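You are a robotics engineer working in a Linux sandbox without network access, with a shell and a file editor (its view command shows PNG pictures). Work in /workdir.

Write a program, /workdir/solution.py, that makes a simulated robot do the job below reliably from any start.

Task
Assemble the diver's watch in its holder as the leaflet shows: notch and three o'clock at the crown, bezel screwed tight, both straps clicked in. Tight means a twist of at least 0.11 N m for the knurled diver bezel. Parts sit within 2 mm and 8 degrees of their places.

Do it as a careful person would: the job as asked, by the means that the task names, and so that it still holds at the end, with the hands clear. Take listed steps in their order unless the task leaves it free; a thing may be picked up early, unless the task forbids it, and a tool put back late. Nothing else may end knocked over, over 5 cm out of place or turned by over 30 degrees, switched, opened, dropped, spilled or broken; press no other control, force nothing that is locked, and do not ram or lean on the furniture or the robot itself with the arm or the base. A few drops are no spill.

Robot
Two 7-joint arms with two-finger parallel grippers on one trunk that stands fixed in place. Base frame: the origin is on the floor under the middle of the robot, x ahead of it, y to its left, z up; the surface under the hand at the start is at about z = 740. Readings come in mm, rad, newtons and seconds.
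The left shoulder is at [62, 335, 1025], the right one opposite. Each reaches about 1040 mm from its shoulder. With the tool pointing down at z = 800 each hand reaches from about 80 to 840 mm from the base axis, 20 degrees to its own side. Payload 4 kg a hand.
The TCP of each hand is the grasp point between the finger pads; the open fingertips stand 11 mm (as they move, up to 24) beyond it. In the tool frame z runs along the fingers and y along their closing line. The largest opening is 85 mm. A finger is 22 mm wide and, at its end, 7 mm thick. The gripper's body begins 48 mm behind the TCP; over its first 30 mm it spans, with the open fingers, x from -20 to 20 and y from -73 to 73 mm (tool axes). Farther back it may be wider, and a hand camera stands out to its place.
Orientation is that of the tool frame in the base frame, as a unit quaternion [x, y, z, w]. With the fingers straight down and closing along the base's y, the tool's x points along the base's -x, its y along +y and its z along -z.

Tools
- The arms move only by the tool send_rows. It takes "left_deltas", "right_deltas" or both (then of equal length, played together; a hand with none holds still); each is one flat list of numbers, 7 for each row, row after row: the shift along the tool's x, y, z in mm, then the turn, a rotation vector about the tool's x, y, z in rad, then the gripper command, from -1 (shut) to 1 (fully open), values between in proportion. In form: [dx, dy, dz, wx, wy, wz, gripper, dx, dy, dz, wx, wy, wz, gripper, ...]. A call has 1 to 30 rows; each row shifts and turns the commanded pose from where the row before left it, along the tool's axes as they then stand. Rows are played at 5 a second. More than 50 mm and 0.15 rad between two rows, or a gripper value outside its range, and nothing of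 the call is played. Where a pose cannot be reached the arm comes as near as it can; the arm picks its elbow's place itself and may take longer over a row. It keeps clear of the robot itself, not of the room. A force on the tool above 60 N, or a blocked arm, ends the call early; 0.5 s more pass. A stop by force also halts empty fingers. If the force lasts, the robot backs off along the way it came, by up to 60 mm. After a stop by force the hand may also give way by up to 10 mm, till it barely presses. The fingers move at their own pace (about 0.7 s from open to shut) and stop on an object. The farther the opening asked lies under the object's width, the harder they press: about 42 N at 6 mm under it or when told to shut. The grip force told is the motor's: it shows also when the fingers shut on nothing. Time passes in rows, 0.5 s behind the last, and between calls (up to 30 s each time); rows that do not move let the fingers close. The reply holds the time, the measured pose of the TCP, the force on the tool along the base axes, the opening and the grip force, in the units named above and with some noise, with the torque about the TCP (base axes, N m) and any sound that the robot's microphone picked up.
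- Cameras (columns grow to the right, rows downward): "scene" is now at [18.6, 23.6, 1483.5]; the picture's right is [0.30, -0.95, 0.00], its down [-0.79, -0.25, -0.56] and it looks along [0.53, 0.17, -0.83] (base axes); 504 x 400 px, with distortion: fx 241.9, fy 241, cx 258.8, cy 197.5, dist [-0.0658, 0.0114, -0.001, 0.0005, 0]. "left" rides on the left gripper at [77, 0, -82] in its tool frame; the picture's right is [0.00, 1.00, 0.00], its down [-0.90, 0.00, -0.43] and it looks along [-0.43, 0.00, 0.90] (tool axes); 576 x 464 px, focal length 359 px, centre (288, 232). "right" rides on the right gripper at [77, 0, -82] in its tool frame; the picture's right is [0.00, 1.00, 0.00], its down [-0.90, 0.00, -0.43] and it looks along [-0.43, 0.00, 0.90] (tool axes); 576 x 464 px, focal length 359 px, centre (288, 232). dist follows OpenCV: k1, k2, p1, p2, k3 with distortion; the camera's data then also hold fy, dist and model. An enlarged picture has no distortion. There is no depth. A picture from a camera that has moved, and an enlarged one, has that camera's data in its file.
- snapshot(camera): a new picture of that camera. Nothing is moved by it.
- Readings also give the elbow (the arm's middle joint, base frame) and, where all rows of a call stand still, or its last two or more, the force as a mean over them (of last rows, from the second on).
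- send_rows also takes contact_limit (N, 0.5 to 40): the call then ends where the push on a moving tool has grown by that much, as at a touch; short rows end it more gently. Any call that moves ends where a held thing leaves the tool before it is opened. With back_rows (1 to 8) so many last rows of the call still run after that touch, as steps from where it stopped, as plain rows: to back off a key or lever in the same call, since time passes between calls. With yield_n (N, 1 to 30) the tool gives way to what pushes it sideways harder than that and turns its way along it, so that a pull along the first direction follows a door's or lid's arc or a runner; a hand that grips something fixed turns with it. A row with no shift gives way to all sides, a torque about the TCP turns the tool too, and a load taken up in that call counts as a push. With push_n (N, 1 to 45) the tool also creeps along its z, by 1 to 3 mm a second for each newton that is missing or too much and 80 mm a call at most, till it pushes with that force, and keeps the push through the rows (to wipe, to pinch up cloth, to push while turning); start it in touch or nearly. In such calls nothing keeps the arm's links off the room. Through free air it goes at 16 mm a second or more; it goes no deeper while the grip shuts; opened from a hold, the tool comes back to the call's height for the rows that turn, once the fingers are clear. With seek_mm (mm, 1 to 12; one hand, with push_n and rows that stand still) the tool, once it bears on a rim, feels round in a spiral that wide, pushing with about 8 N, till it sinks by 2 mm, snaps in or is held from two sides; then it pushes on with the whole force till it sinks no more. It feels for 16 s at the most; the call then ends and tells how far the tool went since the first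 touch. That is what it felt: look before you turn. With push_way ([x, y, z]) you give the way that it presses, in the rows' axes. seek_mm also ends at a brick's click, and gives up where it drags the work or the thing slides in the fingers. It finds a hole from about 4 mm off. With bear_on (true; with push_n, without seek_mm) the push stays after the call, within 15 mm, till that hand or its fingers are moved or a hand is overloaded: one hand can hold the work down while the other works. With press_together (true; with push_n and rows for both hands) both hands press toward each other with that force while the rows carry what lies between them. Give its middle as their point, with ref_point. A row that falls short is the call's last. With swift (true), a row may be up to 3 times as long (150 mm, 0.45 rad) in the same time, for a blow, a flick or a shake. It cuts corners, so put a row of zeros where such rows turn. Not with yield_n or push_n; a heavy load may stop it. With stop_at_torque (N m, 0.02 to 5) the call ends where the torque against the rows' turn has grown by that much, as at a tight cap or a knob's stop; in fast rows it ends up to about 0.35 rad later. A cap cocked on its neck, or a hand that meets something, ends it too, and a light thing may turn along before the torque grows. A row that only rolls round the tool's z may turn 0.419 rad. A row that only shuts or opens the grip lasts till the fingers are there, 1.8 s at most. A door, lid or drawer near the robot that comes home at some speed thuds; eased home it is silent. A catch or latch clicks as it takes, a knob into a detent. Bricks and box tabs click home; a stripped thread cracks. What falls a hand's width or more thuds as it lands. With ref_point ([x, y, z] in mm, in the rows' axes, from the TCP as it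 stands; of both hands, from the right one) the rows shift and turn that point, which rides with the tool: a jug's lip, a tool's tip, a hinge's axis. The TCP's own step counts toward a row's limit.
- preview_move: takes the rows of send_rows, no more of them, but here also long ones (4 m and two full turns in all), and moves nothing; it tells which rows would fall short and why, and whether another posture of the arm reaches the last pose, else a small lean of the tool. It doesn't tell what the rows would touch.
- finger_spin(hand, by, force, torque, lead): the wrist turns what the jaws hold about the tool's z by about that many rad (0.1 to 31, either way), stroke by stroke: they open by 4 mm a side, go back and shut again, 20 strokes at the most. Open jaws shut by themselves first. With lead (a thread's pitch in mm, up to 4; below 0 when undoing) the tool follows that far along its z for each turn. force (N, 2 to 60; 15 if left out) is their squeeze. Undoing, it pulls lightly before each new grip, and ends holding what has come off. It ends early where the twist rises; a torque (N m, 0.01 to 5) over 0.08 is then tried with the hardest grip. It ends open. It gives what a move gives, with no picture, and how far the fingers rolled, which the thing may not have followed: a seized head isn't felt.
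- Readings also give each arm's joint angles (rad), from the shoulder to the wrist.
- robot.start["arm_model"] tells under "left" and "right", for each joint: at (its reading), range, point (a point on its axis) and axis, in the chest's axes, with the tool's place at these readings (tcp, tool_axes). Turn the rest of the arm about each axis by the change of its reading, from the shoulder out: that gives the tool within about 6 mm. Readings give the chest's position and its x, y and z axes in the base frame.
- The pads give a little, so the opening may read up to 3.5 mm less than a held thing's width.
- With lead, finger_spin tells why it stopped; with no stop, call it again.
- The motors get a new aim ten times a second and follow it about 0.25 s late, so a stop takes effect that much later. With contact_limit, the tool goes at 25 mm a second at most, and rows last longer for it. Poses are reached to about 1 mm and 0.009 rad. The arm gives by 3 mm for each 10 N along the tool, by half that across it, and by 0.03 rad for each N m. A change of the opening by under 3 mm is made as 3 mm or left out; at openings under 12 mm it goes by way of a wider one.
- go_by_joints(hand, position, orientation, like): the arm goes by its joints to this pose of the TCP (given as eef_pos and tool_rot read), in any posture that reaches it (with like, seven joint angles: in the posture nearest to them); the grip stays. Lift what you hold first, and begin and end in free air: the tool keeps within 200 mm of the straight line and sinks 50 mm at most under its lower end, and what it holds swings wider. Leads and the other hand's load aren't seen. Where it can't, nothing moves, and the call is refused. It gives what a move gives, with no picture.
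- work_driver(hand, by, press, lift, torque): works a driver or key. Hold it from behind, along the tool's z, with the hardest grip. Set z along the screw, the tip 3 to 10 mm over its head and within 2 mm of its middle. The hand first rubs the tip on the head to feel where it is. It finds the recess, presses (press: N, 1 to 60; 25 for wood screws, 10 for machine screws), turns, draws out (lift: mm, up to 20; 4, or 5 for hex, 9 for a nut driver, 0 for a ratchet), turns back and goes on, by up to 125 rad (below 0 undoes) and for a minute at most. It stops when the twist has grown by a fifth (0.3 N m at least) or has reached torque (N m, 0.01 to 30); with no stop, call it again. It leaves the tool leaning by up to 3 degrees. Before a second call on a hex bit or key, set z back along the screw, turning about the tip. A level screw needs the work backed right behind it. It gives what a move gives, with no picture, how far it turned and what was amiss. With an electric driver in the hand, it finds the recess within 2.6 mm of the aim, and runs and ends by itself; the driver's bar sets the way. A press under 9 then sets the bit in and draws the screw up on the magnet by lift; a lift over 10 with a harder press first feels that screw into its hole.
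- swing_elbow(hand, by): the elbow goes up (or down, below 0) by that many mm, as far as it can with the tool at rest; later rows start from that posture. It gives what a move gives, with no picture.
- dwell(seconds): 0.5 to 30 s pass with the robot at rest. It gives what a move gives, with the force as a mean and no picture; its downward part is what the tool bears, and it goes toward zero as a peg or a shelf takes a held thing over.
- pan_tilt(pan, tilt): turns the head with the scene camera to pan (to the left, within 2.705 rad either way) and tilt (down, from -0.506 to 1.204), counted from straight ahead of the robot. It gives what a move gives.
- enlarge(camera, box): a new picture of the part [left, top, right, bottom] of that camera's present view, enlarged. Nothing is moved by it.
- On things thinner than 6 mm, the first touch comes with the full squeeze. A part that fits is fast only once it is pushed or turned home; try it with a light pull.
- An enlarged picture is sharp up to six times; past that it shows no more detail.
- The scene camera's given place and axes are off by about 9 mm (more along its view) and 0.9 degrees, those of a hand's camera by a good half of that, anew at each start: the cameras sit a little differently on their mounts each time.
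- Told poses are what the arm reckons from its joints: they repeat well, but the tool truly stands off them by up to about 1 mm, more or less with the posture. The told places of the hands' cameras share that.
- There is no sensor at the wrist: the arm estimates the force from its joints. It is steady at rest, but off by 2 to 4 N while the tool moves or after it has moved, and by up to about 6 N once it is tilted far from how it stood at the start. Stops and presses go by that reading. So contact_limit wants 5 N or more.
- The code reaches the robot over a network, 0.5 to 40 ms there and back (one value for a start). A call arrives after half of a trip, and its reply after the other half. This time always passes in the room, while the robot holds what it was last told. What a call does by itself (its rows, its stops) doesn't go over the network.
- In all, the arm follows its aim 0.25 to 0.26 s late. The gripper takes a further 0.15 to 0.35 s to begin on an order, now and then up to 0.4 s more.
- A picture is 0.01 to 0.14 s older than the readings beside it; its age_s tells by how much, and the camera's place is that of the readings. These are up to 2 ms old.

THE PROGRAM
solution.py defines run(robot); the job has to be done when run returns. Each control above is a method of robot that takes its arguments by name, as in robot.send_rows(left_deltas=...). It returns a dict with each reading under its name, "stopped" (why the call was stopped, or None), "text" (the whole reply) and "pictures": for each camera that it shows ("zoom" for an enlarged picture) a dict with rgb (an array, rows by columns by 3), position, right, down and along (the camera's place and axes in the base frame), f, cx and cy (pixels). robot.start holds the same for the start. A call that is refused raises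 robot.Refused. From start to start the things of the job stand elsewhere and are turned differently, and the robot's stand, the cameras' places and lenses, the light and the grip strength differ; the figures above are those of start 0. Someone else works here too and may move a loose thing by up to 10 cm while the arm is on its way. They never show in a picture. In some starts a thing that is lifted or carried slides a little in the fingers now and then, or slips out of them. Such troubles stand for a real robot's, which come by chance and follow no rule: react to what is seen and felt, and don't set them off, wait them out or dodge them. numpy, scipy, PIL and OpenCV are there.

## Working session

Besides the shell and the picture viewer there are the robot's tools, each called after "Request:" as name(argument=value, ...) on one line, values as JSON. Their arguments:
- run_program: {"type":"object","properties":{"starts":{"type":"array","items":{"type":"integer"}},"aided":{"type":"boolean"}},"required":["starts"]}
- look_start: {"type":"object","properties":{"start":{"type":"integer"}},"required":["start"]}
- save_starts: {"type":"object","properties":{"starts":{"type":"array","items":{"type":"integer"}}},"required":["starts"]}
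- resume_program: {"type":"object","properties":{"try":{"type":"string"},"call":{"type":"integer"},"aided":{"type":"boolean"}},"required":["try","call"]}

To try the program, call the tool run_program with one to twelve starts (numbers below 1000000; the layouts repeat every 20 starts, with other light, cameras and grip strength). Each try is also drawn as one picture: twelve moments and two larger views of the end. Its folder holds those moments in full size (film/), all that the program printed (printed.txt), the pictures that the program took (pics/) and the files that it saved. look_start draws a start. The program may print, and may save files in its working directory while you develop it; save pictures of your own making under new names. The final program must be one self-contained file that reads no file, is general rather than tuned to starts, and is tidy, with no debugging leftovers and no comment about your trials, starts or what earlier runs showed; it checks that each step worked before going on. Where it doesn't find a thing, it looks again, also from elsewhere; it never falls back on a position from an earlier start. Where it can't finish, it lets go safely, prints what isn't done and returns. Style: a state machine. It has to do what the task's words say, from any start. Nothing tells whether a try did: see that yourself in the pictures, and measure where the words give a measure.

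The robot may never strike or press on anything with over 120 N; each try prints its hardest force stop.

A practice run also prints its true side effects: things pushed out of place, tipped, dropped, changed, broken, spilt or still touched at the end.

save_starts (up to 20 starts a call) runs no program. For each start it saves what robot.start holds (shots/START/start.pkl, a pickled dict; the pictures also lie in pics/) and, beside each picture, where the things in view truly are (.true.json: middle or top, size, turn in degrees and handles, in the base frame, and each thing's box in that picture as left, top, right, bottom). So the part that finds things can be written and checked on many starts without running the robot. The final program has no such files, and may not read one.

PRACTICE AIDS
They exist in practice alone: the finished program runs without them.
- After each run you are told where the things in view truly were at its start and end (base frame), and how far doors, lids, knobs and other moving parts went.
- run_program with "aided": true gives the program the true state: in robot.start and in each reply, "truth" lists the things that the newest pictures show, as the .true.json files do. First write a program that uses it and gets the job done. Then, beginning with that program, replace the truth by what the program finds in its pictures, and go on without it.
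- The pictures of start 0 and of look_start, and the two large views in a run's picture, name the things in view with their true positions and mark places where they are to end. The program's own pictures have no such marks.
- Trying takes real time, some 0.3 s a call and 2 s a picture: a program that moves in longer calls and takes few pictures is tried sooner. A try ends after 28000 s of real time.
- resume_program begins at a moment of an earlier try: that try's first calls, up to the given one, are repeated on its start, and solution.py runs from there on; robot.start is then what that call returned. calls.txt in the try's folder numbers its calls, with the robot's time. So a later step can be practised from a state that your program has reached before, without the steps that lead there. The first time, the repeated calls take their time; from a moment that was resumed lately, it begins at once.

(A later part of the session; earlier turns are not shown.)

Request:
run_program(starts=[242,243,244,245,246,247,248,249,250,251,252,253])

```text
start 242: the program ran to its end; ended at 761 s after 577 calls; force stops 0; side effects: none; picture: runs/084_start242/film.png
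truly, at the start (base frame, mm): steel diver case middle [537.0, 247.0, 765.0], turned -93.0 degrees; notched casing ring middle [502.0, 323.0, 761.0], turned -93.0 degrees; blue dial movement middle [444.0, 251.0, 763.0], turned -93.0 degrees; stemmed diver crown middle [571.0, 79.0, 763.0], turned -74.0 degrees; orange dial ring middle [393.0, 328.0, 760.0], turned -93.0 degrees; thick diver crystal middle [354.0, 255.0, 761.0], turned -93.0 degrees; knurled diver bezel middle [592.0, 4.0, 763.0], turned -74.0 degrees; short diver strap middle [440.0, 35.0, 762.0], turned -74.0 degrees; long diver strap middle [457.0, -35.0, 761.0], turned -74.0 degrees; strap parts board middle [491.0, 12.0, 752.0], turned -74.0 degrees; case parts board middle [451.0, 287.0, 750.0], turned -93.0 degrees; clock battery middle [407.0, -227.0, 761.0], turned -90.0 degrees; rubber shaft washer middle [407.0, -305.0, 760.0], turned -90.0 degrees; washer board middle [407.0, -315.0, 750.0], turned -90.0 degrees
truly, at the end (base frame, mm): steel diver case middle [520.0, 156.0, 770.0], turned -90.0 degrees; notched casing ring middle [520.0, 156.0, 768.0], turned -90.0 degrees; blue dial movement middle [520.0, 156.0, 769.0], turned -90.0 degrees; stemmed diver crown middle [520.0, 136.0, 768.0], turned -89.0 degrees; orange dial ring middle [520.0, 156.0, 773.0], turned -91.0 degrees; thick diver crystal middle [520.0, 156.0, 775.0], turned -91.0 degrees; knurled diver bezel middle [520.0, 156.0, 775.0], turned -122.0 degrees; short diver strap middle [589.0, 156.0, 769.0], turned -90.0 degrees; long diver strap middle [439.0, 157.0, 768.0], turned -90.0 degrees; case parts board middle [451.0, 287.0, 750.0], turned -93.0 degrees; strap parts board middle [491.0, 12.0, 752.0],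 turned -74.0 degrees; knurled shaft nut middle [407.0, -415.0, 762.0], turned -90.0 degrees; brass shaft washer middle [407.0, -360.0, 760.0], turned -90.0 degrees; rubber shaft washer middle [407.0, -305.0, 760.0], turned -90.0 degrees; washer board middle [407.0, -315.0, 750.0], turned -90.0 degrees; clock battery middle [407.0, -227.0, 761.0], turned -90.0 degrees
The watch is assembled.

start 243: the program ran to its end; ended at 1140 s after 814 calls; force stops 0; side effects: none; picture: runs/084_start243/film.png
truly, at the start (base frame, mm): steel diver case middle [619.0, 285.0, 765.0], turned -96.0 degrees; notched casing ring middle [588.0, 362.0, 761.0], turned -96.0 degrees; blue dial movement middle [526.0, 294.0, 763.0], turned -96.0 degrees; stemmed diver crown middle [608.0, 32.0, 763.0], turned -101.0 degrees; orange dial ring middle [479.0, 373.0, 760.0], turned -96.0 degrees; thick diver crystal middle [437.0, 303.0, 761.0], turned -96.0 degrees; knurled diver bezel middle [592.0, -44.0, 763.0], turned -101.0 degrees; short diver strap middle [472.0, 54.0, 762.0], turned -101.0 degrees; long diver strap middle [455.0, -16.0, 761.0], turned -101.0 degrees; strap parts board middle [506.0, 10.0, 752.0], turned -101.0 degrees; clock battery middle [407.0, -227.0, 761.0], turned -90.0 degrees; case parts board middle [535.0, 330.0, 750.0], turned -96.0 degrees; rubber shaft washer middle [407.0, -305.0, 760.0], turned -90.0 degrees; washer board middle [407.0, -315.0, 750.0], turned -90.0 degrees; blue dial pan middle [570.0, -330.0, 760.0], turned -90.0 degrees; dial rest middle [570.0, -330.0, 746.0], turned -90.0 degrees
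truly, at the end (base frame, mm): steel diver case middle [520.0, 156.0, 770.0], turned -90.0 degrees; notched casing ring middle [520.0, 156.0, 768.0], turned -91.0 degrees; blue dial movement middle [520.0, 156.0, 769.0], turned -90.0 degrees; stemmed diver crown middle [520.0, 136.0, 768.0], turned -90.0 degrees; orange dial ring middle [521.0, 156.0, 773.0], turned -92.0 degrees; thick diver crystal middle [520.0, 156.0, 775.0], turned -92.0 degrees; knurled diver bezel middle [520.0, 156.0, 775.0], turned -111.0 degrees; short diver strap middle [589.0, 156.0, 769.0], turned -90.0 degrees; long diver strap middle [439.0, 157.0, 768.0], turned -91.0 degrees; strap parts board middle [506.0, 10.0, 752.0], turned -101.0 degrees; case parts board middle [535.0, 330.0, 750.0], turned -96.0 degrees; knurled shaft nut middle [407.0, -415.0, 762.0], turned -90.0 degrees; brass shaft washer middle [407.0, -360.0, 760.0], turned -90.0 degrees; rubber shaft washer middle [407.0, -305.0, 760.0], turned -90.0 degrees; washer board middle [407.0, -315.0, 750.0], turned -90.0 degrees; blue dial pan middle [570.0, -330.0, 760.0], turned -90.0 degrees
LAY_ON, bezel: stopped in row 5 (left hand): the held thing left the tool; the commanded pose is now the measured one
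CHECK, bezel: it is not at its seat
LAY_ON, long strap: stopped in row 1 (left hand): the held thing left the tool; the commanded pose is now the measured one
CHECK, long strap: it is not at its seat
The watch is assembled.

start 244: the program ran to its end; ended at 965 s after 707 calls; force stops 0; side effects: none; picture: runs/084_start244/film.png
truly, at the start (base frame, mm): steel diver case middle [665.0, 353.0, 765.0], turned -78.0 degrees; notched casing ring middle [612.0, 417.0, 761.0], turned -78.0 degrees; blue dial movement middle [574.0, 333.0, 763.0], turned -78.0 degrees; stemmed diver crown middle [627.0, 78.0, 763.0], turned -71.0 degrees; orange dial ring middle [504.0, 393.0, 760.0], turned -78.0 degrees; thick diver crystal middle [486.0, 314.0, 761.0], turned -78.0 degrees; knurled diver bezel middle [652.0, 5.0, 763.0], turned -71.0 degrees; short diver strap middle [498.0, 27.0, 762.0], turned -71.0 degrees; long diver strap middle [520.0, -41.0, 761.0], turned -71.0 degrees; case parts board middle [571.0, 369.0, 750.0], turned -78.0 degrees; clock battery middle [457.0, -177.0, 761.0], turned -90.0 degrees; strap parts board middle [550.0, 7.0, 752.0], turned -71.0 degrees; rubber shaft washer middle [457.0, -255.0, 760.0], turned -90.0 degrees; washer board middle [457.0, -265.0, 750.0], turned -90.0 degrees; brass shaft washer middle [457.0, -310.0, 760.0], turned -90.0 degrees
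truly, at the end (base frame, mm): steel diver case middle [570.0, 206.0, 770.0], turned -90.0 degrees; notched casing ring middle [570.0, 206.0, 768.0], turned -92.0 degrees; blue dial movement middle [570.0, 206.0, 769.0], turned -92.0 degrees; stemmed diver crown middle [570.0, 186.0, 768.0], turned -90.0 degrees; orange dial ring middle [570.0, 206.0, 773.0], turned -92.0 degrees; thick diver crystal middle [570.0, 206.0, 775.0], turned -93.0 degrees; knurled diver bezel middle [570.0, 206.0, 775.0], turned -124.0 degrees; short diver strap middle [639.0, 206.0, 769.0], turned -90.0 degrees; long diver strap middle [488.0, 206.0, 768.0], turned -90.0 degrees; case parts board middle [571.0, 369.0, 750.0], turned -78.0 degrees; strap parts board middle [550.0, 7.0, 752.0], turned -71.0 degrees; knurled shaft nut middle [457.0, -365.0, 762.0], turned -90.0 degrees; brass shaft washer middle [457.0, -310.0, 760.0], turned -90.0 degrees; rubber shaft washer middle [457.0, -255.0, 760.0], turned -90.0 degrees; leaflet middle [890.0, 162.0, 873.0], turned -100.0 degrees; washer board middle [457.0, -265.0, 750.0], turned -90.0 degrees
LAY_ON, long strap: stopped in row 7 (left hand): the held thing left the tool; the commanded pose is now the measured one
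CHECK, long strap: it is not at its seat
The watch is assembled.

start 245: the program ran to its end; ended at 748 s after 578 calls; force stops 0; side effects: none; picture: runs/084_start245/film.png
truly, at the start (base frame, mm): steel diver case middle [626.0, 299.0, 765.0], turned -85.0 degrees; notched casing ring middle [582.0, 370.0, 761.0], turned -85.0 degrees; blue dial movement middle [534.0, 291.0, 763.0], turned -85.0 degrees; stemmed diver crown middle [594.0, 49.0, 763.0], turned -90.0 degrees; orange dial ring middle [472.0, 360.0, 760.0], turned -85.0 degrees; thick diver crystal middle [444.0, 283.0, 761.0], turned -85.0 degrees; knurled diver bezel middle [595.0, -28.0, 763.0], turned -90.0 degrees; short diver strap middle [457.0, 43.0, 762.0], turned -90.0 degrees; long diver strap middle [455.0, -29.0, 761.0], turned -90.0 degrees; clock battery middle [407.0, -177.0, 761.0], turned -90.0 degrees; strap parts board middle [499.0, 8.0, 752.0], turned -90.0 degrees; rubber shaft washer middle [407.0, -255.0, 760.0], turned -90.0 degrees; case parts board middle [535.0, 327.0, 750.0], turned -85.0 degrees; washer board middle [407.0, -265.0, 750.0], turned -90.0 degrees; brass shaft washer middle [407.0, -310.0, 760.0], turned -90.0 degrees; blue dial pan middle [570.0, -280.0, 760.0], turned -90.0 degrees
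truly, at the end (base frame, mm): steel diver case middle [520.0, 206.0, 770.0], turned -90.0 degrees; notched casing ring middle [519.0, 206.0, 768.0], turned -90.0 degrees; blue dial movement middle [520.0, 206.0, 769.0], turned -92.0 degrees; stemmed diver crown middle [520.0, 186.0, 768.0], turned -90.0 degrees; orange dial ring middle [519.0, 206.0, 773.0], turned -92.0 degrees; thick diver crystal middle [520.0, 206.0, 775.0], turned -92.0 degrees; knurled diver bezel middle [520.0, 206.0, 775.0], turned -117.0 degrees; short diver strap middle [589.0, 205.0, 769.0], turned -91.0 degrees; long diver strap middle [438.0, 206.0, 768.0], turned -90.0 degrees; case parts board middle [535.0, 327.0, 750.0], turned -85.0 degrees; knurled shaft nut middle [407.0, -365.0, 762.0], turned -90.0 degrees; strap parts board middle [499.0, 8.0, 752.0], turned -90.0 degrees; brass shaft washer middle [407.0, -310.0, 760.0], turned -90.0 degrees; rubber shaft washer middle [407.0, -255.0, 760.0], turned -90.0 degrees; washer board middle [407.0, -265.0, 750.0], turned -90.0 degrees; clock battery middle [407.0, -177.0, 761.0], turned -90.0 degrees
The watch is assembled.

start 246: the program ran to its end; ended at 883 s after 696 calls; force stops 0; side effects: none; picture: runs/084_start246/film.png
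truly, at the start (base frame, mm): steel diver case middle [552.0, 254.0, 765.0], turned -87.0 degrees; notched casing ring middle [510.0, 326.0, 761.0], turned -87.0 degrees; blue dial movement middle [459.0, 249.0, 763.0], turned -87.0 degrees; stemmed diver crown middle [563.0, 69.0, 763.0], turned -72.0 degrees; orange dial ring middle [400.0, 320.0, 760.0], turned -87.0 degrees; thick diver crystal middle [369.0, 244.0, 761.0], turned -87.0 degrees; knurled diver bezel middle [587.0, -5.0, 763.0], turned -72.0 degrees; short diver strap middle [434.0, 21.0, 762.0], turned -72.0 degrees; long diver strap middle [454.0, -48.0, 761.0], turned -72.0 degrees; strap parts board middle [486.0, 0.0, 752.0], turned -72.0 degrees; case parts board middle [462.0, 285.0, 750.0], turned -87.0 degrees; clock battery middle [407.0, -227.0, 761.0], turned -90.0 degrees; rubber shaft washer middle [407.0, -305.0, 760.0], turned -90.0 degrees; washer board middle [407.0, -315.0, 750.0], turned -90.0 degrees; brass shaft washer middle [407.0, -360.0, 760.0], turned -90.0 degrees; blue dial pan middle [570.0, -330.0, 760.0], turned -90.0 degrees
truly, at the end (base frame, mm): steel diver case middle [520.0, 156.0, 770.0], turned -90.0 degrees; notched casing ring middle [520.0, 156.0, 768.0], turned -91.0 degrees; blue dial movement middle [520.0, 156.0, 769.0], turned -90.0 degrees; stemmed diver crown middle [520.0, 136.0, 768.0], turned -90.0 degrees; orange dial ring middle [520.0, 156.0, 773.0], turned -92.0 degrees; thick diver crystal middle [520.0, 156.0, 775.0], turned -95.0 degrees; knurled diver bezel middle [520.0, 156.0, 775.0], turned -121.0 degrees; short diver strap middle [589.0, 156.0, 769.0], turned -89.0 degrees; long diver strap middle [439.0, 156.0, 768.0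], turned -90.0 degrees; case parts board middle [462.0, 285.0, 750.0], turned -87.0 degrees; strap parts board middle [486.0, 0.0, 752.0], turned -72.0 degrees; knurled shaft nut middle [407.0, -415.0, 762.0], turned -90.0 degrees; brass shaft washer middle [407.0, -360.0, 760.0], turned -90.0 degrees; rubber shaft washer middle [407.0, -305.0, 760.0], turned -90.0 degrees; washer board middle [407.0, -315.0, 750.0], turned -90.0 degrees; clock battery middle [407.0, -227.0, 761.0], turned -90.0 degrees
The watch is assembled.

start 247: the program ran to its end; ended at 845 s after 657 calls; force stops 0; side effects: none; picture: runs/084_start247/film.png
truly, at the start (base frame, mm): steel diver case middle [613.0, 391.0, 765.0], turned -81.0 degrees; notched casing ring middle [564.0, 458.0, 761.0], turned -81.0 degrees; blue dial movement middle [521.0, 376.0, 763.0], turned -81.0 degrees; stemmed diver crown middle [622.0, 190.0, 763.0], turned -72.0 degrees; orange dial ring middle [455.0, 441.0, 760.0], turned -81.0 degrees; thick diver crystal middle [432.0, 362.0, 761.0], turned -81.0 degrees; knurled diver bezel middle [646.0, 116.0, 763.0], turned -72.0 degrees; short diver strap middle [493.0, 141.0, 762.0], turned -72.0 degrees; long diver strap middle [513.0, 72.0, 761.0], turned -72.0 degrees; wooden clock case middle [579.0, -415.0, 751.0], turned -90.0 degrees; knurled shaft nut middle [407.0, -315.0, 762.0], turned -90.0 degrees; case parts board middle [520.0, 413.0, 750.0], turned -81.0 degrees; leaflet middle [814.0, -415.0, 873.0], turned -90.0 degrees; brass shaft washer middle [407.0, -260.0, 760.0], turned -90.0 degrees; blue dial pan middle [570.0, -230.0, 760.0], turned -90.0 degrees; dial rest middle [570.0, -230.0, 746.0],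 turned -90.0 degrees
truly, at the end (base frame, mm): steel diver case middle [520.0, 256.0, 770.0], turned -90.0 degrees; notched casing ring middle [520.0, 256.0, 768.0], turned -91.0 degrees; blue dial movement middle [520.0, 256.0, 769.0], turned -91.0 degrees; stemmed diver crown middle [520.0, 236.0, 768.0], turned -89.0 degrees; orange dial ring middle [520.0, 256.0, 773.0], turned -91.0 degrees; thick diver crystal middle [520.0, 256.0, 775.0], turned -91.0 degrees; knurled diver bezel middle [520.0, 256.0, 775.0], turned -120.0 degrees; short diver strap middle [589.0, 256.0, 769.0], turned -90.0 degrees; long diver strap middle [438.0, 255.0, 768.0], turned -89.0 degrees; strap parts board middle [544.0, 121.0, 752.0], turned -72.0 degrees; case parts board middle [520.0, 413.0, 750.0], turned -81.0 degrees; wooden clock case middle [579.0, -415.0, 751.0], turned -90.0 degrees; knurled shaft nut middle [407.0, -315.0, 762.0], turned -90.0 degrees; brass shaft washer middle [407.0, -260.0, 760.0], turned -90.0 degrees; blue dial pan middle [570.0, -230.0, 760.0], turned -90.0 degrees; dial rest middle [570.0, -230.0, 746.0], turned -90.0 degrees
PICK, case: something is in the way of the hand
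The watch is assembled.

start 248: the program ran to its end; ended at 909 s after 696 calls; force stops 0; side effects: none; picture: runs/084_start248/film.png
truly, at the start (base frame, mm): steel diver case middle [664.0, 270.0, 765.0], turned -90.0 degrees; notched casing ring middle [627.0, 344.0, 761.0], turned -90.0 degrees; blue dial movement middle [571.0, 270.0, 763.0], turned -90.0 degrees; stemmed diver crown middle [694.0, -19.0, 763.0], turned -113.0 degrees; orange dial ring middle [517.0, 344.0, 760.0], turned -90.0 degrees; thick diver crystal middle [481.0, 270.0, 761.0], turned -90.0 degrees; knurled diver bezel middle [663.0, -90.0, 763.0], turned -113.0 degrees; short diver strap middle [565.0, 31.0, 762.0], turned -113.0 degrees; long diver strap middle [534.0, -34.0, 761.0], turned -113.0 degrees; case parts board middle [577.0, 306.0, 750.0], turned -90.0 degrees; clock battery middle [507.0, -227.0, 761.0], turned -90.0 degrees; strap parts board middle [590.0, -19.0, 752.0], turned -113.0 degrees; rubber shaft washer middle [507.0, -305.0, 760.0], turned -90.0 degrees
truly, at the end (base frame, mm): steel diver case middle [620.0, 156.0, 770.0], turned -90.0 degrees; notched casing ring middle [620.0, 156.0, 768.0], turned -91.0 degrees; blue dial movement middle [620.0, 156.0, 769.0], turned -91.0 degrees; stemmed diver crown middle [620.0, 137.0, 768.0], turned -90.0 degrees; orange dial ring middle [620.0, 156.0, 773.0], turned -92.0 degrees; thick diver crystal middle [620.0, 156.0, 775.0], turned -88.0 degrees; knurled diver bezel middle [620.0, 156.0, 775.0], turned 153.0 degrees; short diver strap middle [689.0, 156.0, 769.0], turned -90.0 degrees; long diver strap middle [539.0, 156.0, 768.0], turned -90.0 degrees; case parts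 board middle [577.0, 306.0, 750.0], turned -90.0 degrees; strap parts board middle [590.0, -19.0, 752.0], turned -113.0 degrees; knurled shaft nut middle [507.0, -415.0, 762.0], turned -90.0 degrees; brass shaft washer middle [507.0, -360.0, 760.0], turned -90.0 degrees; rubber shaft washer middle [507.0, -305.0, 760.0], turned -90.0 degrees; washer board middle [507.0, -315.0, 750.0], turned -90.0 degrees; clock battery middle [507.0, -227.0, 761.0], turned -90.0 degrees
The watch is assembled.

start 249: the program ran to its end; ended at 844 s after 624 calls; force stops 0; side effects: none; picture: runs/084_start249/film.png
truly, at the start (base frame, mm): steel diver case middle [500.0, 236.0, 765.0], turned -120.0 degrees; notched casing ring middle [504.0, 319.0, 761.0], turned -120.0 degrees; blue dial movement middle [420.0, 283.0, 763.0], turned -120.0 degrees; stemmed diver crown middle [543.0, 83.0, 763.0], turned -81.0 degrees; orange dial ring middle [409.0, 374.0, 760.0], turned -120.0 degrees; thick diver crystal middle [342.0, 328.0, 761.0], turned -120.0 degrees; knurled diver bezel middle [555.0, 6.0, 763.0], turned -81.0 degrees; short diver strap middle [408.0, 56.0, 762.0], turned -81.0 degrees; long diver strap middle [416.0, -15.0, 761.0], turned -81.0 degrees; strap parts board middle [455.0, 27.0, 752.0], turned -81.0 degrees; case parts board middle [442.0, 311.0, 750.0], turned -120.0 degrees; clock battery middle [307.0, -227.0, 761.0], turned -90.0 degrees; rubber shaft washer middle [307.0, -305.0, 760.0], turned -90.0 degrees; washer board middle [307.0, -315.0, 750.0], turned -90.0 degrees; blue dial pan middle [470.0, -330.0, 760.0], turned -90.0 degrees; dial rest middle [470.0, -330.0, 746.0], turned -90.0 degrees
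truly, at the end (base frame, mm): steel diver case middle [420.0, 156.0, 770.0], turned -90.0 degrees; notched casing ring middle [420.0, 156.0, 768.0], turned -90.0 degrees; blue dial movement middle [420.0, 156.0, 769.0], turned -91.0 degrees; stemmed diver crown middle [420.0, 136.0, 768.0], turned -89.0 degrees; orange dial ring middle [420.0, 156.0, 773.0], turned -107.0 degrees; thick diver crystal middle [420.0, 156.0, 775.0], turned -91.0 degrees; knurled diver bezel middle [420.0, 156.0, 775.0], turned -118.0 degrees; short diver strap middle [489.0, 156.0, 769.0], turned -90.0 degrees; long diver strap middle [339.0, 156.0, 768.0], turned -90.0 degrees; strap parts board middle [455.0, 27.0, 752.0], turned -81.0 degrees; case parts board middle [442.0, 311.0, 750.0], turned -120.0 degrees; knurled shaft nut middle [307.0, -415.0, 762.0], turned -90.0 degrees; brass shaft washer middle [307.0, -360.0, 760.0], turned -90.0 degrees; rubber shaft washer middle [307.0, -305.0, 760.0], turned -90.0 degrees; blue dial pan middle [470.0, -330.0, 760.0], turned -90.0 degrees; washer board middle [307.0, -315.0, 750.0], turned -90.0 degrees
The watch is assembled.

start 250: the program ran to its end; ended at 910 s after 717 calls; force stops 0; side effects: none; picture: runs/084_start250/film.png
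truly, at the start (base frame, mm): steel diver case middle [679.0, 284.0, 765.0], turned -94.0 degrees; notched casing ring middle [647.0, 360.0, 761.0], turned -94.0 degrees; blue dial movement middle [586.0, 291.0, 763.0], turned -94.0 degrees; stemmed diver crown middle [692.0, 59.0, 763.0], turned -81.0 degrees; orange dial ring middle [537.0, 369.0, 760.0], turned -94.0 degrees; thick diver crystal middle [497.0, 298.0, 761.0], turned -94.0 degrees; knurled diver bezel middle [703.0, -18.0, 763.0], turned -81.0 degrees; short diver strap middle [557.0, 32.0, 762.0], turned -81.0 degrees; long diver strap middle [565.0, -39.0, 761.0], turned -81.0 degrees; clock battery middle [457.0, -227.0, 761.0], turned -90.0 degrees; case parts board middle [594.0, 326.0, 750.0], turned -94.0 degrees; strap parts board middle [604.0, 3.0, 752.0], turned -81.0 degrees; rubber shaft washer middle [457.0, -305.0, 760.0], turned -90.0 degrees; washer board middle [457.0, -315.0, 750.0], turned -90.0 degrees; brass shaft washer middle [457.0, -360.0, 760.0], turned -90.0 degrees; blue dial pan middle [620.0, -330.0, 760.0], turned -90.0 degrees
truly, at the end (base frame, mm): steel diver case middle [570.0, 156.0, 770.0], turned -90.0 degrees; notched casing ring middle [570.0, 156.0, 768.0], turned -90.0 degrees; blue dial movement middle [570.0, 156.0, 769.0], turned -90.0 degrees; stemmed diver crown middle [570.0, 137.0, 768.0], turned -90.0 degrees; orange dial ring middle [571.0, 156.0, 773.0], turned -91.0 degrees; thick diver crystal middle [570.0, 156.0, 775.0], turned -92.0 degrees; knurled diver bezel middle [570.0, 156.0, 775.0], turned -150.0 degrees; short diver strap middle [639.0, 156.0, 769.0], turned -90.0 degrees; long diver strap middle [489.0, 157.0, 768.0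], turned -91.0 degrees; strap parts board middle [604.0, 3.0, 752.0], turned -81.0 degrees; case parts board middle [594.0, 326.0, 750.0], turned -94.0 degrees; knurled shaft nut middle [457.0, -415.0, 762.0], turned -90.0 degrees; brass shaft washer middle [457.0, -360.0, 760.0], turned -90.0 degrees; rubber shaft washer middle [457.0, -305.0, 760.0], turned -90.0 degrees; washer board middle [457.0, -315.0, 750.0], turned -90.0 degrees; clock battery middle [457.0, -227.0, 761.0], turned -90.0 degrees
The watch is assembled.

start 251: the program ran to its end; ended at 746 s after 555 calls; force stops 0; side effects: none; picture: runs/084_start251/film.png
truly, at the start (base frame, mm): steel diver case middle [534.0, 264.0, 765.0], turned -88.0 degrees; notched casing ring middle [493.0, 336.0, 761.0], turned -88.0 degrees; blue dial movement middle [441.0, 260.0, 763.0], turned -88.0 degrees; stemmed diver crown middle [555.0, 79.0, 763.0], turned -87.0 degrees; orange dial ring middle [383.0, 332.0, 760.0], turned -88.0 degrees; thick diver crystal middle [351.0, 257.0, 761.0], turned -88.0 degrees; knurled diver bezel middle [559.0, 1.0, 763.0], turned -87.0 degrees; short diver strap middle [418.0, 66.0, 762.0], turned -87.0 degrees; long diver strap middle [419.0, -6.0, 761.0], turned -87.0 degrees; strap parts board middle [462.0, 33.0, 752.0], turned -87.0 degrees; case parts board middle [445.0, 296.0, 750.0], turned -88.0 degrees; clock battery middle [357.0, -227.0, 761.0], turned -90.0 degrees; leaflet middle [800.0, 73.0, 873.0], turned -88.0 degrees; blue dial pan middle [520.0, -330.0, 760.0], turned -90.0 degrees; rubber shaft washer middle [357.0, -305.0, 760.0], turned -90.0 degrees; washer board middle [357.0, -315.0, 750.0], turned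 -90.0 degrees
truly, at the end (base frame, mm): steel diver case middle [470.0, 156.0, 770.0], turned -90.0 degrees; notched casing ring middle [469.0, 156.0, 768.0], turned -89.0 degrees; blue dial movement middle [469.0, 156.0, 769.0], turned -89.0 degrees; stemmed diver crown middle [470.0, 136.0, 768.0], turned -90.0 degrees; orange dial ring middle [470.0, 156.0, 773.0], turned -90.0 degrees; thick diver crystal middle [470.0, 157.0, 775.0], turned -91.0 degrees; knurled diver bezel middle [470.0, 156.0, 775.0], turned -125.0 degrees; short diver strap middle [539.0, 157.0, 769.0], turned -89.0 degrees; long diver strap middle [388.0, 156.0, 768.0], turned -90.0 degrees; strap parts board middle [462.0, 33.0, 752.0], turned -87.0 degrees; case parts board middle [445.0, 296.0, 750.0], turned -88.0 degrees; blue dial pan middle [520.0, -330.0, 760.0], turned -90.0 degrees; dial rest middle [520.0, -330.0, 746.0], turned -90.0 degrees; wooden clock case middle [529.0, -515.0, 751.0], turned -90.0 degrees; knurled shaft nut middle [357.0, -415.0, 762.0], turned -90.0 degrees; brass shaft washer middle [357.0, -360.0, 760.0], turned -90.0 degrees
The watch is assembled.

start 252: the program ran to its end; ended at 1134 s after 772 calls; force stops 0; side effects: none; picture: runs/084_start252/film.png
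truly, at the start (base frame, mm): steel diver case middle [548.0, 285.0, 765.0], turned -85.0 degrees; notched casing ring middle [504.0, 355.0, 761.0], turned -85.0 degrees; blue dial movement middle [456.0, 277.0, 763.0], turned -85.0 degrees; stemmed diver crown middle [548.0, -8.0, 763.0], turned -114.0 degrees; orange dial ring middle [394.0, 345.0, 760.0], turned -85.0 degrees; thick diver crystal middle [366.0, 268.0, 761.0], turned -85.0 degrees; knurled diver bezel middle [517.0, -79.0, 763.0], turned -114.0 degrees; short diver strap middle [420.0, 42.0, 762.0], turned -114.0 degrees; long diver strap middle [388.0, -23.0, 761.0], turned -114.0 degrees; case parts board middle [457.0, 313.0, 750.0], turned -85.0 degrees; strap parts board middle [444.0, -8.0, 752.0], turned -114.0 degrees; clock battery middle [307.0, -227.0, 761.0], turned -90.0 degrees; rubber shaft washer middle [307.0, -305.0, 760.0], turned -90.0 degrees; washer board middle [307.0, -315.0, 750.0], turned -90.0 degrees; blue dial pan middle [470.0, -330.0, 760.0], turned -90.0 degrees; brass shaft washer middle [307.0, -360.0, 760.0], turned -90.0 degrees
truly, at the end (base frame, mm): steel diver case middle [420.0, 156.0, 770.0], turned -90.0 degrees; notched casing ring middle [420.0, 156.0, 768.0], turned -92.0 degrees; blue dial movement middle [420.0, 156.0, 769.0], turned -91.0 degrees; stemmed diver crown middle [420.0, 136.0, 768.0], turned -90.0 degrees; orange dial ring middle [420.0, 156.0, 773.0], turned -92.0 degrees; thick diver crystal middle [420.0, 156.0, 775.0], turned -92.0 degrees; knurled diver bezel middle [420.0, 156.0, 775.0], turned -121.0 degrees; short diver strap middle [489.0, 156.0, 769.0], turned -90.0 degrees; long diver strap middle [339.0, 157.0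, 768.0], turned -91.0 degrees; case parts board middle [457.0, 313.0, 750.0], turned -85.0 degrees; knurled shaft nut middle [307.0, -415.0, 762.0], turned -90.0 degrees; brass shaft washer middle [307.0, -360.0, 760.0], turned -90.0 degrees; strap parts board middle [432.0, -33.0, 752.0], turned -115.0 degrees; rubber shaft washer middle [307.0, -305.0, 760.0], turned -90.0 degrees; blue dial pan middle [470.0, -330.0, 760.0], turned -90.0 degrees; washer board middle [307.0, -315.0, 750.0], turned -90.0 degrees
SET_DOWN, case: stopped in row 5 (left hand): the held thing left the tool; the commanded pose is now the measured one
CHECK, case: the case is not seated in the holder
SET_DOWN, casing ring: stopped in row 5 (left hand): the held thing left the tool; the commanded pose is now the measured one
CHECK, casing ring: it is not at its seat
SLIDE_IN, crown: stopped in row 8 (left hand): the held thing left the tool; the commanded pose is now the measured one
CHECK, crown: it is not at its seat
The watch is assembled.

start 253: the program ran to its end; ended at 1034 s after 806 calls; force stops 0; side effects: none; picture: runs/084_start253/film.png
truly, at the start (base frame, mm): steel diver case middle [615.0, 305.0, 765.0], turned -105.0 degrees; notched casing ring middle [598.0, 387.0, 761.0], turned -105.0 degrees; blue dial movement middle [525.0, 330.0, 763.0], turned -105.0 degrees; stemmed diver crown middle [609.0, 28.0, 763.0], turned -110.0 degrees; orange dial ring middle [492.0, 416.0, 760.0], turned -105.0 degrees; thick diver crystal middle [439.0, 354.0, 761.0], turned -105.0 degrees; knurled diver bezel middle [582.0, -45.0, 763.0], turned -110.0 degrees; short diver strap middle [477.0, 69.0, 762.0], turned -110.0 degrees; long diver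 strap middle [451.0, 2.0, 761.0], turned -110.0 degrees; strap parts board middle [505.0, 21.0, 752.0], turned -110.0 degrees; clock battery middle [407.0, -177.0, 761.0], turned -90.0 degrees; rubber shaft washer middle [407.0, -255.0, 760.0], turned -90.0 degrees; case parts board middle [540.0, 363.0, 750.0], turned -105.0 degrees; washer board middle [407.0, -265.0, 750.0], turned -90.0 degrees; blue dial pan middle [570.0, -280.0, 760.0], turned -90.0 degrees
truly, at the end (base frame, mm): steel diver case middle [520.0, 206.0, 770.0], turned -90.0 degrees; notched casing ring middle [520.0, 206.0, 768.0], turned -90.0 degrees; blue dial movement middle [520.0, 206.0, 769.0], turned -90.0 degrees; stemmed diver crown middle [520.0, 186.0, 768.0], turned -89.0 degrees; orange dial ring middle [520.0, 206.0, 773.0], turned -91.0 degrees; thick diver crystal middle [520.0, 206.0, 775.0], turned -92.0 degrees; knurled diver bezel middle [520.0, 206.0, 775.0], turned -127.0 degrees; short diver strap middle [589.0, 206.0, 769.0], turned -89.0 degrees; long diver strap middle [438.0, 206.0, 768.0], turned -90.0 degrees; case parts board middle [540.0, 363.0, 750.0], turned -105.0 degrees; strap parts board middle [505.0, 21.0, 752.0], turned -110.0 degrees; knurled shaft nut middle [407.0, -365.0, 762.0], turned -90.0 degrees; brass shaft washer middle [407.0, -310.0, 760.0], turned -90.0 degrees; rubber shaft washer middle [407.0, -255.0, 760.0], turned -90.0 degrees; washer board middle [407.0, -265.0, 750.0], turned -90.0 degrees; clock battery middle [407.0, -177.0, 761.0], turned -90.0 degrees
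PICK, case: something is in the way of the hand
The watch is assembled.
```

```bash
cd /workdir; python3 /tmp/ck.py 084 | awk '{print $1,$2,"bef",$4,"x0",$6,"c",$8,"s",$10,"case",$18,"final",$20,$21}' | sort -k2,2 -s | column -t; for s in 247 253; do echo $s; awk '/^FIND case/{p=1} /^SET_DOWN/{exit} p' runs/084_start$s/log.txt | grep -v "key\|survey" | cut -c1-150 | head -24; done; echo; awk '/^PICK dial/{p=1} /^FIND crystal/{exit} p' runs/084_start249/log.txt | cut -c1-150 | head -30
```

```text
247
FIND case  call 44 t 56 cpu 20 w 0.0/30.8 holder [519.84 254.85 764.01] yaw -89.9 tilt 0.0
    fit case [14, 15] [-135.62   93.15   -4.73] yaw 9.3 tilt 0.3 met 0.51 moved [-0.06  0.49  0.77] [ 0.32  0.06 -0.  ]
    fit case [14, 15] [-135.62   93.11   -4.76] yaw 9.5 tilt 0.1 met 0.51 moved [-0.01 -0.04 -0.03] [-0.29  0.    0.23]
    fit case [14, 15] [-135.64   93.06   -4.88] yaw 9.5 tilt 0.0 met 0.50 moved [-0.02 -0.05  0.  ] [-0.    0.    0.01]
PICK case  call 59 t 84 cpu 22 w 84.8/0.0 
    grip of part [612.71 390.62 759.01] yaw -80.4 tilt 0.0 side 10 tips [0. 0. 3.] w 46.3 pitch 0  grounded False
    land 1 [-0.62 -0.64  2.53] yaw 0.02 F [-0.4  1.2  0.2]
  TROUBLE Trouble('something is in the way of the hand')
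RECOVER case  call 66 t 95 cpu 22 w 56.0/0.2 
FIND case  call 71 t 102 cpu 22 w 84.8/0.0 holder [519.84 254.85 764.01] yaw -89.9 tilt 0.0
    fit case [17, 18] [-135.43   93.14   -4.54] yaw 9.3 tilt 0.2 met 0.51 moved [0.03 0.31 0.46] [-0.19  0.06 -0.  ]
    fit case [17, 18] [-135.41   93.19   -4.46] yaw -170.8 tilt 0.2 met 0.49 moved [-0.03 -0.05  0.08] [-0.03  0.14 -0.07]
    fit case [17, 18] [-135.43   93.14   -4.54] yaw 9.3 tilt 0.2 met 0.51 moved [0.03 0.31 0.46] [-0.19  0.06 -0.  ]
    fit case [17, 18] [-135.43   93.15   -4.57] yaw 9.3 tilt 0.2 met 0.51 moved [ 0.41 -1.72 -3.05] [ -6.16 -10.34  -0.  ]
    fit case [17, 18] [-135.94   93.24   -5.7 ] yaw 9.5 tilt 2.6 met 0.35 moved [-0.28 -1.5   4.01] [-9.93  1.63  0.  ]
    fit case [17, 18] [-135.42   93.15   -4.52] yaw 9.3 tilt 0.2 met 0.51 moved [-0.34 -1.85 -1.09] [-12.16   0.05  -0.  ]
    fit case [17, 18] [-135.41   93.19   -4.46] yaw -170.8 tilt 0.2 met 0.49 moved [-0.03 -0.03  0.1 ] [ 0.    0.14 -0.09]
    fit case [17, 18] [-134.99   94.07   -5.07] yaw 8.5 tilt 8.5 met 0.33 moved [ 0.61 -0.27  0.46] [-4.96 -4.77 -0.  ]
    fit case [17, 18] [-134.64   93.92   -5.13] yaw 9.1 tilt 8.7 met 0.33 moved [-0.34 -0.03 -0.09] [-0.48  3.63 -0.  ]
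    fit case [17, 18] [-135.52   93.03   -7.13] yaw 9.3 tilt 1.5 met 0.35 moved [ 0.07 -0.01 -0.71] [-1.27  0.79 -0.  ]
    fit case [17, 18] [-135.81   94.43   -4.64] yaw 9.3 tilt 8.0 met 0.29 moved [ 0.85 -0.47 -2.26] [ 0.08 -5.24 -0.  ]
    fit case [17, 18] [-135.44   93.08   -7.24] yaw 8.6 tilt 2.1 met 0.33 moved [ 0.08  0.04 -0.11] [-0.76 -0.4  -0.71]
    fit case [17, 18] [-135.45   93.09   -4.73] yaw 9.2 tilt 0.0 met 0.45 moved [-0.07 -0.09  0.  ] [-0.    0.    0.02]
PICK case  call 81 t 141 cpu 74 w 84.8/0.0 
253
FIND case  call 43 t 60 cpu 20 w 0.0/30.9 holder [519.11 204.4  763.82] yaw -90.0 tilt 0.0
    fit case [14, 15] [-100.3    95.7    -3.97] yaw -14.6 tilt 0.3 met 0.62 moved [0.21 0.02 0.16] [ 0.13 -0.3   0.  ]
    fit case [14, 15] [-100.33   95.69   -3.98] yaw -14.9 tilt 0.3 met 0.59 moved [-0.03 -0.02 -0.01] [-0.13 -0.03 -0.31]
    fit case [14, 15] [-100.49   95.56   -4.49] yaw -15.0 tilt 0.0 met 0.53 moved [-0.12 -0.17  0.  ] [-0.    0.   -0.06]
PICK case  call 52 t 83 cpu 22 w 84.8/0.0 
    grip of part [614.66 304.91 758.82] yaw -105.0 tilt 0.0 side -15 tips [0. 0. 3.] w 46.3 pitch 0  grounded False
    land 1 [0.42 0.06 2.53] yaw 0.36 F [-1.   0.4  0.1]
  TROUBLE Trouble('something is in the way of the hand')
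RECOVER case  call 57 t 92 cpu 22 w 56.0/0.1 
FIND case  call 62 t 100 cpu 22 w 84.8/0.1 holder [519.11 204.4  763.82] yaw -90.0 tilt 0.0
    fit case [17, 18] [-100.42   95.37   -4.72] yaw -14.6 tilt 0.3 met 0.55 moved [-0.03 -0.18 -0.24] [-0.31 -0.12 -0.  ]
    fit case [17, 18] [-100.44   95.39   -4.71] yaw 165.1 tilt 0.3 met 0.56 moved [ 0.02 -0.02  0.01] [-0.03  0.07 -0.28]
    fit case [17, 18] [-100.42   95.37   -4.72] yaw -14.6 tilt 0.3 met 0.55 moved [-0.03 -0.18 -0.24] [-0.31 -0.12 -0.  ]
    fit case [17, 18] [-100.42   95.38   -4.7 ] yaw -14.6 tilt 0.4 met 0.55 moved [0.07 0.74 0.28] [11.66 -0.12 -0.  ]
    fit case [17, 18] [-100.42   95.36   -4.7 ] yaw -14.6 tilt 0.3 met 0.55 moved [ 0.93 -0.46  0.67] [ -6.29 -10.49  -0.  ]
    fit case [17, 18] [-102.94   92.07   -6.32] yaw -17.0 tilt 30.1 met 0.25 moved [ 0.12 -0.45 -2.01] [-6.58  0.61  0.  ]
    fit case [17, 18] [-100.44   95.39   -4.71] yaw 165.1 tilt 0.3 met 0.56 moved [ 0.02 -0.01 -0.01] [-0.06  0.07 -0.29]
    fit case [17, 18] [-100.47   95.39   -7.47] yaw -14.6 tilt 1.0 met 0.42 moved [1.23 0.9  0.92] [-0.75  0.65 -0.  ]
    fit case [17, 18] [-99.99  96.55  -5.3 ] yaw -14.7 tilt 10.2 met 0.35 moved [-0.09  0.01  0.28] [-1.76 -0.38  0.  ]
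    fit case [17, 18] [-103.15   90.73  -10.62] yaw -16.8 tilt 25.1 met 0.29 moved [-1.4  -0.89  0.27] [-0.58  5.24  0.  ]
    fit case [17, 18] [-99.59  95.16  -4.6 ] yaw -14.9 tilt 7.7 met 0.37 moved [-0.44 -0.7   0.83] [-4.34  2.91  0.  ]
    fit case [17, 18] [-100.31   95.55   -7.32] yaw -14.6 tilt 0.6 met 0.37 moved [0.11 0.2  0.16] [ 0.1  -0.61 -0.01]
    fit case [17, 18] [-100.49   95.37   -4.86] yaw -14.9 tilt 0.0 met 0.54 moved [-0.05 -0.03  0.  ] [-0.    0.   -0.04]
PICK case  call 69 t 137 cpu 74 w 84.8/0.0 

PICK dial ring  call 205 t 267 cpu 32 w 85.2/0.0 
    grip of part [408.91 374.76 759.11] yaw -119.5 tilt 0.0 side -105 tips [ 0.   0.  -1.8] w 37.7 pitch 0  grounded False
    land 6 [0.33 0.24 0.22] yaw 0.16 F [ 1.3 -0.9 -0.4]
SET_DOWN dial ring  call 216 t 282 cpu 32 w 38.0/20.6 
    fit dial ring [39] [-0.66 -1.29 21.54] yaw -0.1 tilt 0.2 met 0.62 moved [-0.14  0.07 -0.04] [-0.01 -0.07  0.02]
    fit dial ring [39] [-0.4  -1.28 21.91] yaw -0.3 tilt 0.5 met 0.63 moved [ 0.13  0.06 -0.4 ] [-0.02  0.31  0.2 ]
    land 2 [ 0.04 -0.26 -0.16] yaw -0.15 F [ 0.8 -1.5  0.9]
CHECK dial ring  call 225 t 292 cpu 32 w 46.4/0.2 
    fit case [40, 41] [-1.13  0.09  0.  ] yaw -0.1 tilt 0.0 met 0.52 moved [-0.04 -0.02  0.  ] [-0.   -0.   -0.18]
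    fit case [40, 41] [-0.96  0.03  0.23] yaw 0.0 tilt 0.6 met 0.55 moved [ 0.17 -0.06  0.23] [-0.18 -0.56  0.13]
    fit dial ring [40, 41] [-1.01  0.04  7.56] yaw -0.1 tilt 0.1 met 0.54 moved [ 0.12 -0.05 -0.24] [-0.06  0.02  0.  ]
    fit dial ring [40, 41] [-1.06  0.05  7.45] yaw -0.1 tilt 0.3 met 0.55 moved [ 0.07 -0.04 -1.35] [-0.14  0.22  0.  ]
    fit dial ring [40, 41] [-1.    0.03  7.58] yaw -0.1 tilt 0.0 met 0.54 moved [ 0.13 -0.05 -5.22] [0.   0.02 0.  ]
    fit dial ring [40, 41] [ 0.59 -0.79 14.64] yaw -0.2 tilt 5.1 met 0.42 moved [ 1.72 -0.87 -2.16] [ 3.94 -3.21 -0.  ]
NEXT dial ring  call 230 t 296 cpu 34 w 85.2/0.0 bash: column: command not found
```

```bash
cd /workdir; python3 /tmp/ck.py 084 | awk '{print $1,$2,"bef",$4,"x0",$6,"c",$8,"s",$10,"case",$18,"final",$20,$21}' | sort -k2,2 -s; grep -h "    land" runs/084*/log.txt runs/077*/log.txt | awk '{c[$2]++} END{for(k=1;k<=12;k++) printf "%d:%d ",k,c[k]; print ""}'; grep -h -B1 "in the way of the hand" runs/0[67]*/log.txt runs/084*/log.txt | grep "    land" | sort | uniq | cut -c1-80 | head -30
```

```text
242 l bef 0.5 x0 0.08 c -0.37 s -0.08 case 0.9 final 0.0 -0.58
243 l bef 0.6 x0 0.32 c -0.14 s 0.05 case 0.1 final -0.2 -1.14
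244 l bef -0.4 x0 0.17 c -0.17 s -0.18 case -0.2 final -0.3 -0.96
245 l bef 0.5 x0 0.07 c -0.08 s -0.09 case -0.3 final 0.1 0.19
246 l bef 0.2 x0 -0.13 c -0.82 s -1.03 case 0.0 final -0.2 0.00
247 l bef 0.3 x0 -0.35 c 0.15 s 0.15 case 0.0 final 0.5 1.74
248 l bef 0.3 x0 -0.10 c -0.10 s -0.02 case 0.3 final 0.2 -0.53
249 l bef 0.2 x0 0.16 c -0.23 s -0.24 case 0.8 final 0.1 -0.78
250 l bef -0.1 x0 0.20 c 0.20 s 0.10 case 0.7 final -0.9 -1.32
251 l bef 0.4 x0 -0.19 c -0.09 s -0.30 case 0.1 final -0.6 -1.45
252 l bef -0.2 x0 -0.42 c -0.72 s -0.53 case 0.8 final -0.8 -0.61
253 l bef 0.3 x0 -0.86 c -1.21 s -1.26 case -0.2 final 0.5 0.21
242 s bef 0.1 x0 0.00 c 0.50 s 0.15 case 0.6 final 0.3 -0.13
243 s bef 0.5 x0 0.45 c 0.16 s -0.20 case 0.4 final 0.6 -0.70
244 s bef 0.1 x0 -0.31 c -0.12 s -0.53 case 1.0 final -0.2 0.28
245 s bef 0.1 x0 -0.09 c -0.69 s -0.50 case 1.0 final -0.8 0.28
246 s bef -0.2 x0 -0.26 c 0.14 s -0.12 case 0.4 final 0.4 -0.30
247 s bef 0.0 x0 0.15 c 0.09 s -0.10 case 0.9 final -0.2 0.32
248 s bef 0.7 x0 0.31 c -0.38 s -0.48 case 1.7 final 0.3 -0.25
249 s bef 0.3 x0 0.29 c 1.03 s 0.58 case 1.0 final 0.3 -0.60
250 s bef -0.1 x0 0.19 c 0.04 s -0.27 case 0.8 final -0.7 0.62
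251 s bef 0.6 x0 0.36 c 0.56 s 0.61 case -0.4 final 0.7 0.20
252 s bef -0.5 x0 -0.40 c -1.20 s -1.21 case 0.7 final 0.5 -0.91
253 s bef -0.6 x0 -0.15 c -0.85 s -0.55 case -0.7 final 0.8 -0.78
1:164 2:197 3:192 4:109 5:76 6:62 7:27 8:21 9:7 10:5 11:1 12:4 
    land 1 [ 0.   -0.76  5.29] yaw 0.57 F [-1.6  0.5 10.2]
    land 1 [ 0.39 -0.43  2.95] yaw -0.04 F [-2.7  0.   5.6]
    land 1 [ 0.72 -0.27  4.34] yaw 0.05 F [-2.1 -1.   5.2]
    land 1 [ 0.92 -2.48  7.55] yaw -0.25 F [-3.7 -0.6 12.3]
    land 1 [ 1.15 -0.51  8.15] yaw 0.14 F [-5.   2.2 13.6]
    land 1 [-0.13  0.33  2.87] yaw 0.13 F [-0.8  0.4  0.5]
    land 1 [-0.21 -3.3   7.85] yaw -0.35 F [-1.7 -0.5 12. ]
    land 1 [-0.57 -1.5   7.09] yaw -0.12 F [-4.   0.1 12.2]
    land 1 [-0.62 -0.64  2.53] yaw 0.02 F [-0.4  1.2  0.2]
    land 1 [-0.78 -2.66  7.7 ] yaw -0.02 F [-3.8 -0.6 11.5]
    land 1 [-1.11  2.73  4.64] yaw 0.11 F [-3.7 -0.3 12.2]
    land 1 [0.18 0.38 3.37] yaw -0.24 F [-1.8  0.7  4.5]
    land 1 [0.42 0.06 2.53] yaw 0.36 F [-1.   0.4  0.1]
    land 1 [1.2  0.2  7.95] yaw -0.12 F [-4.2  0.7 11.3]
    land 1 [2.27 0.19 2.5 ] yaw 0.13 F [-0.6  1.2  6.7]
    land 12 [ 0.03 -0.27  1.01] yaw 0.03 F [-0.5 -7.6  4.1]
    land 12 [0.88 0.45 0.23] yaw -0.03 F [ 0.8 -0.5 14.6]
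    land 3 [ 0.51 -0.24  1.92] yaw 0.16 F [ 0.2 -2.9  9.6]
    land 3 [ 0.54 -0.95  4.09] yaw -0.09 F [-2.3  1.1  9.1]
    land 3 [ 0.7  -0.57  1.04] yaw -0.23 F [-1.6 -4.4  9.3]
    land 3 [-0.26  0.29  1.45] yaw -0.07 F [-1.3  1.3  4.5]
    land 3 [0.59 0.12 1.81] yaw 0.51 F [-1.9  0.9  8.4]
```

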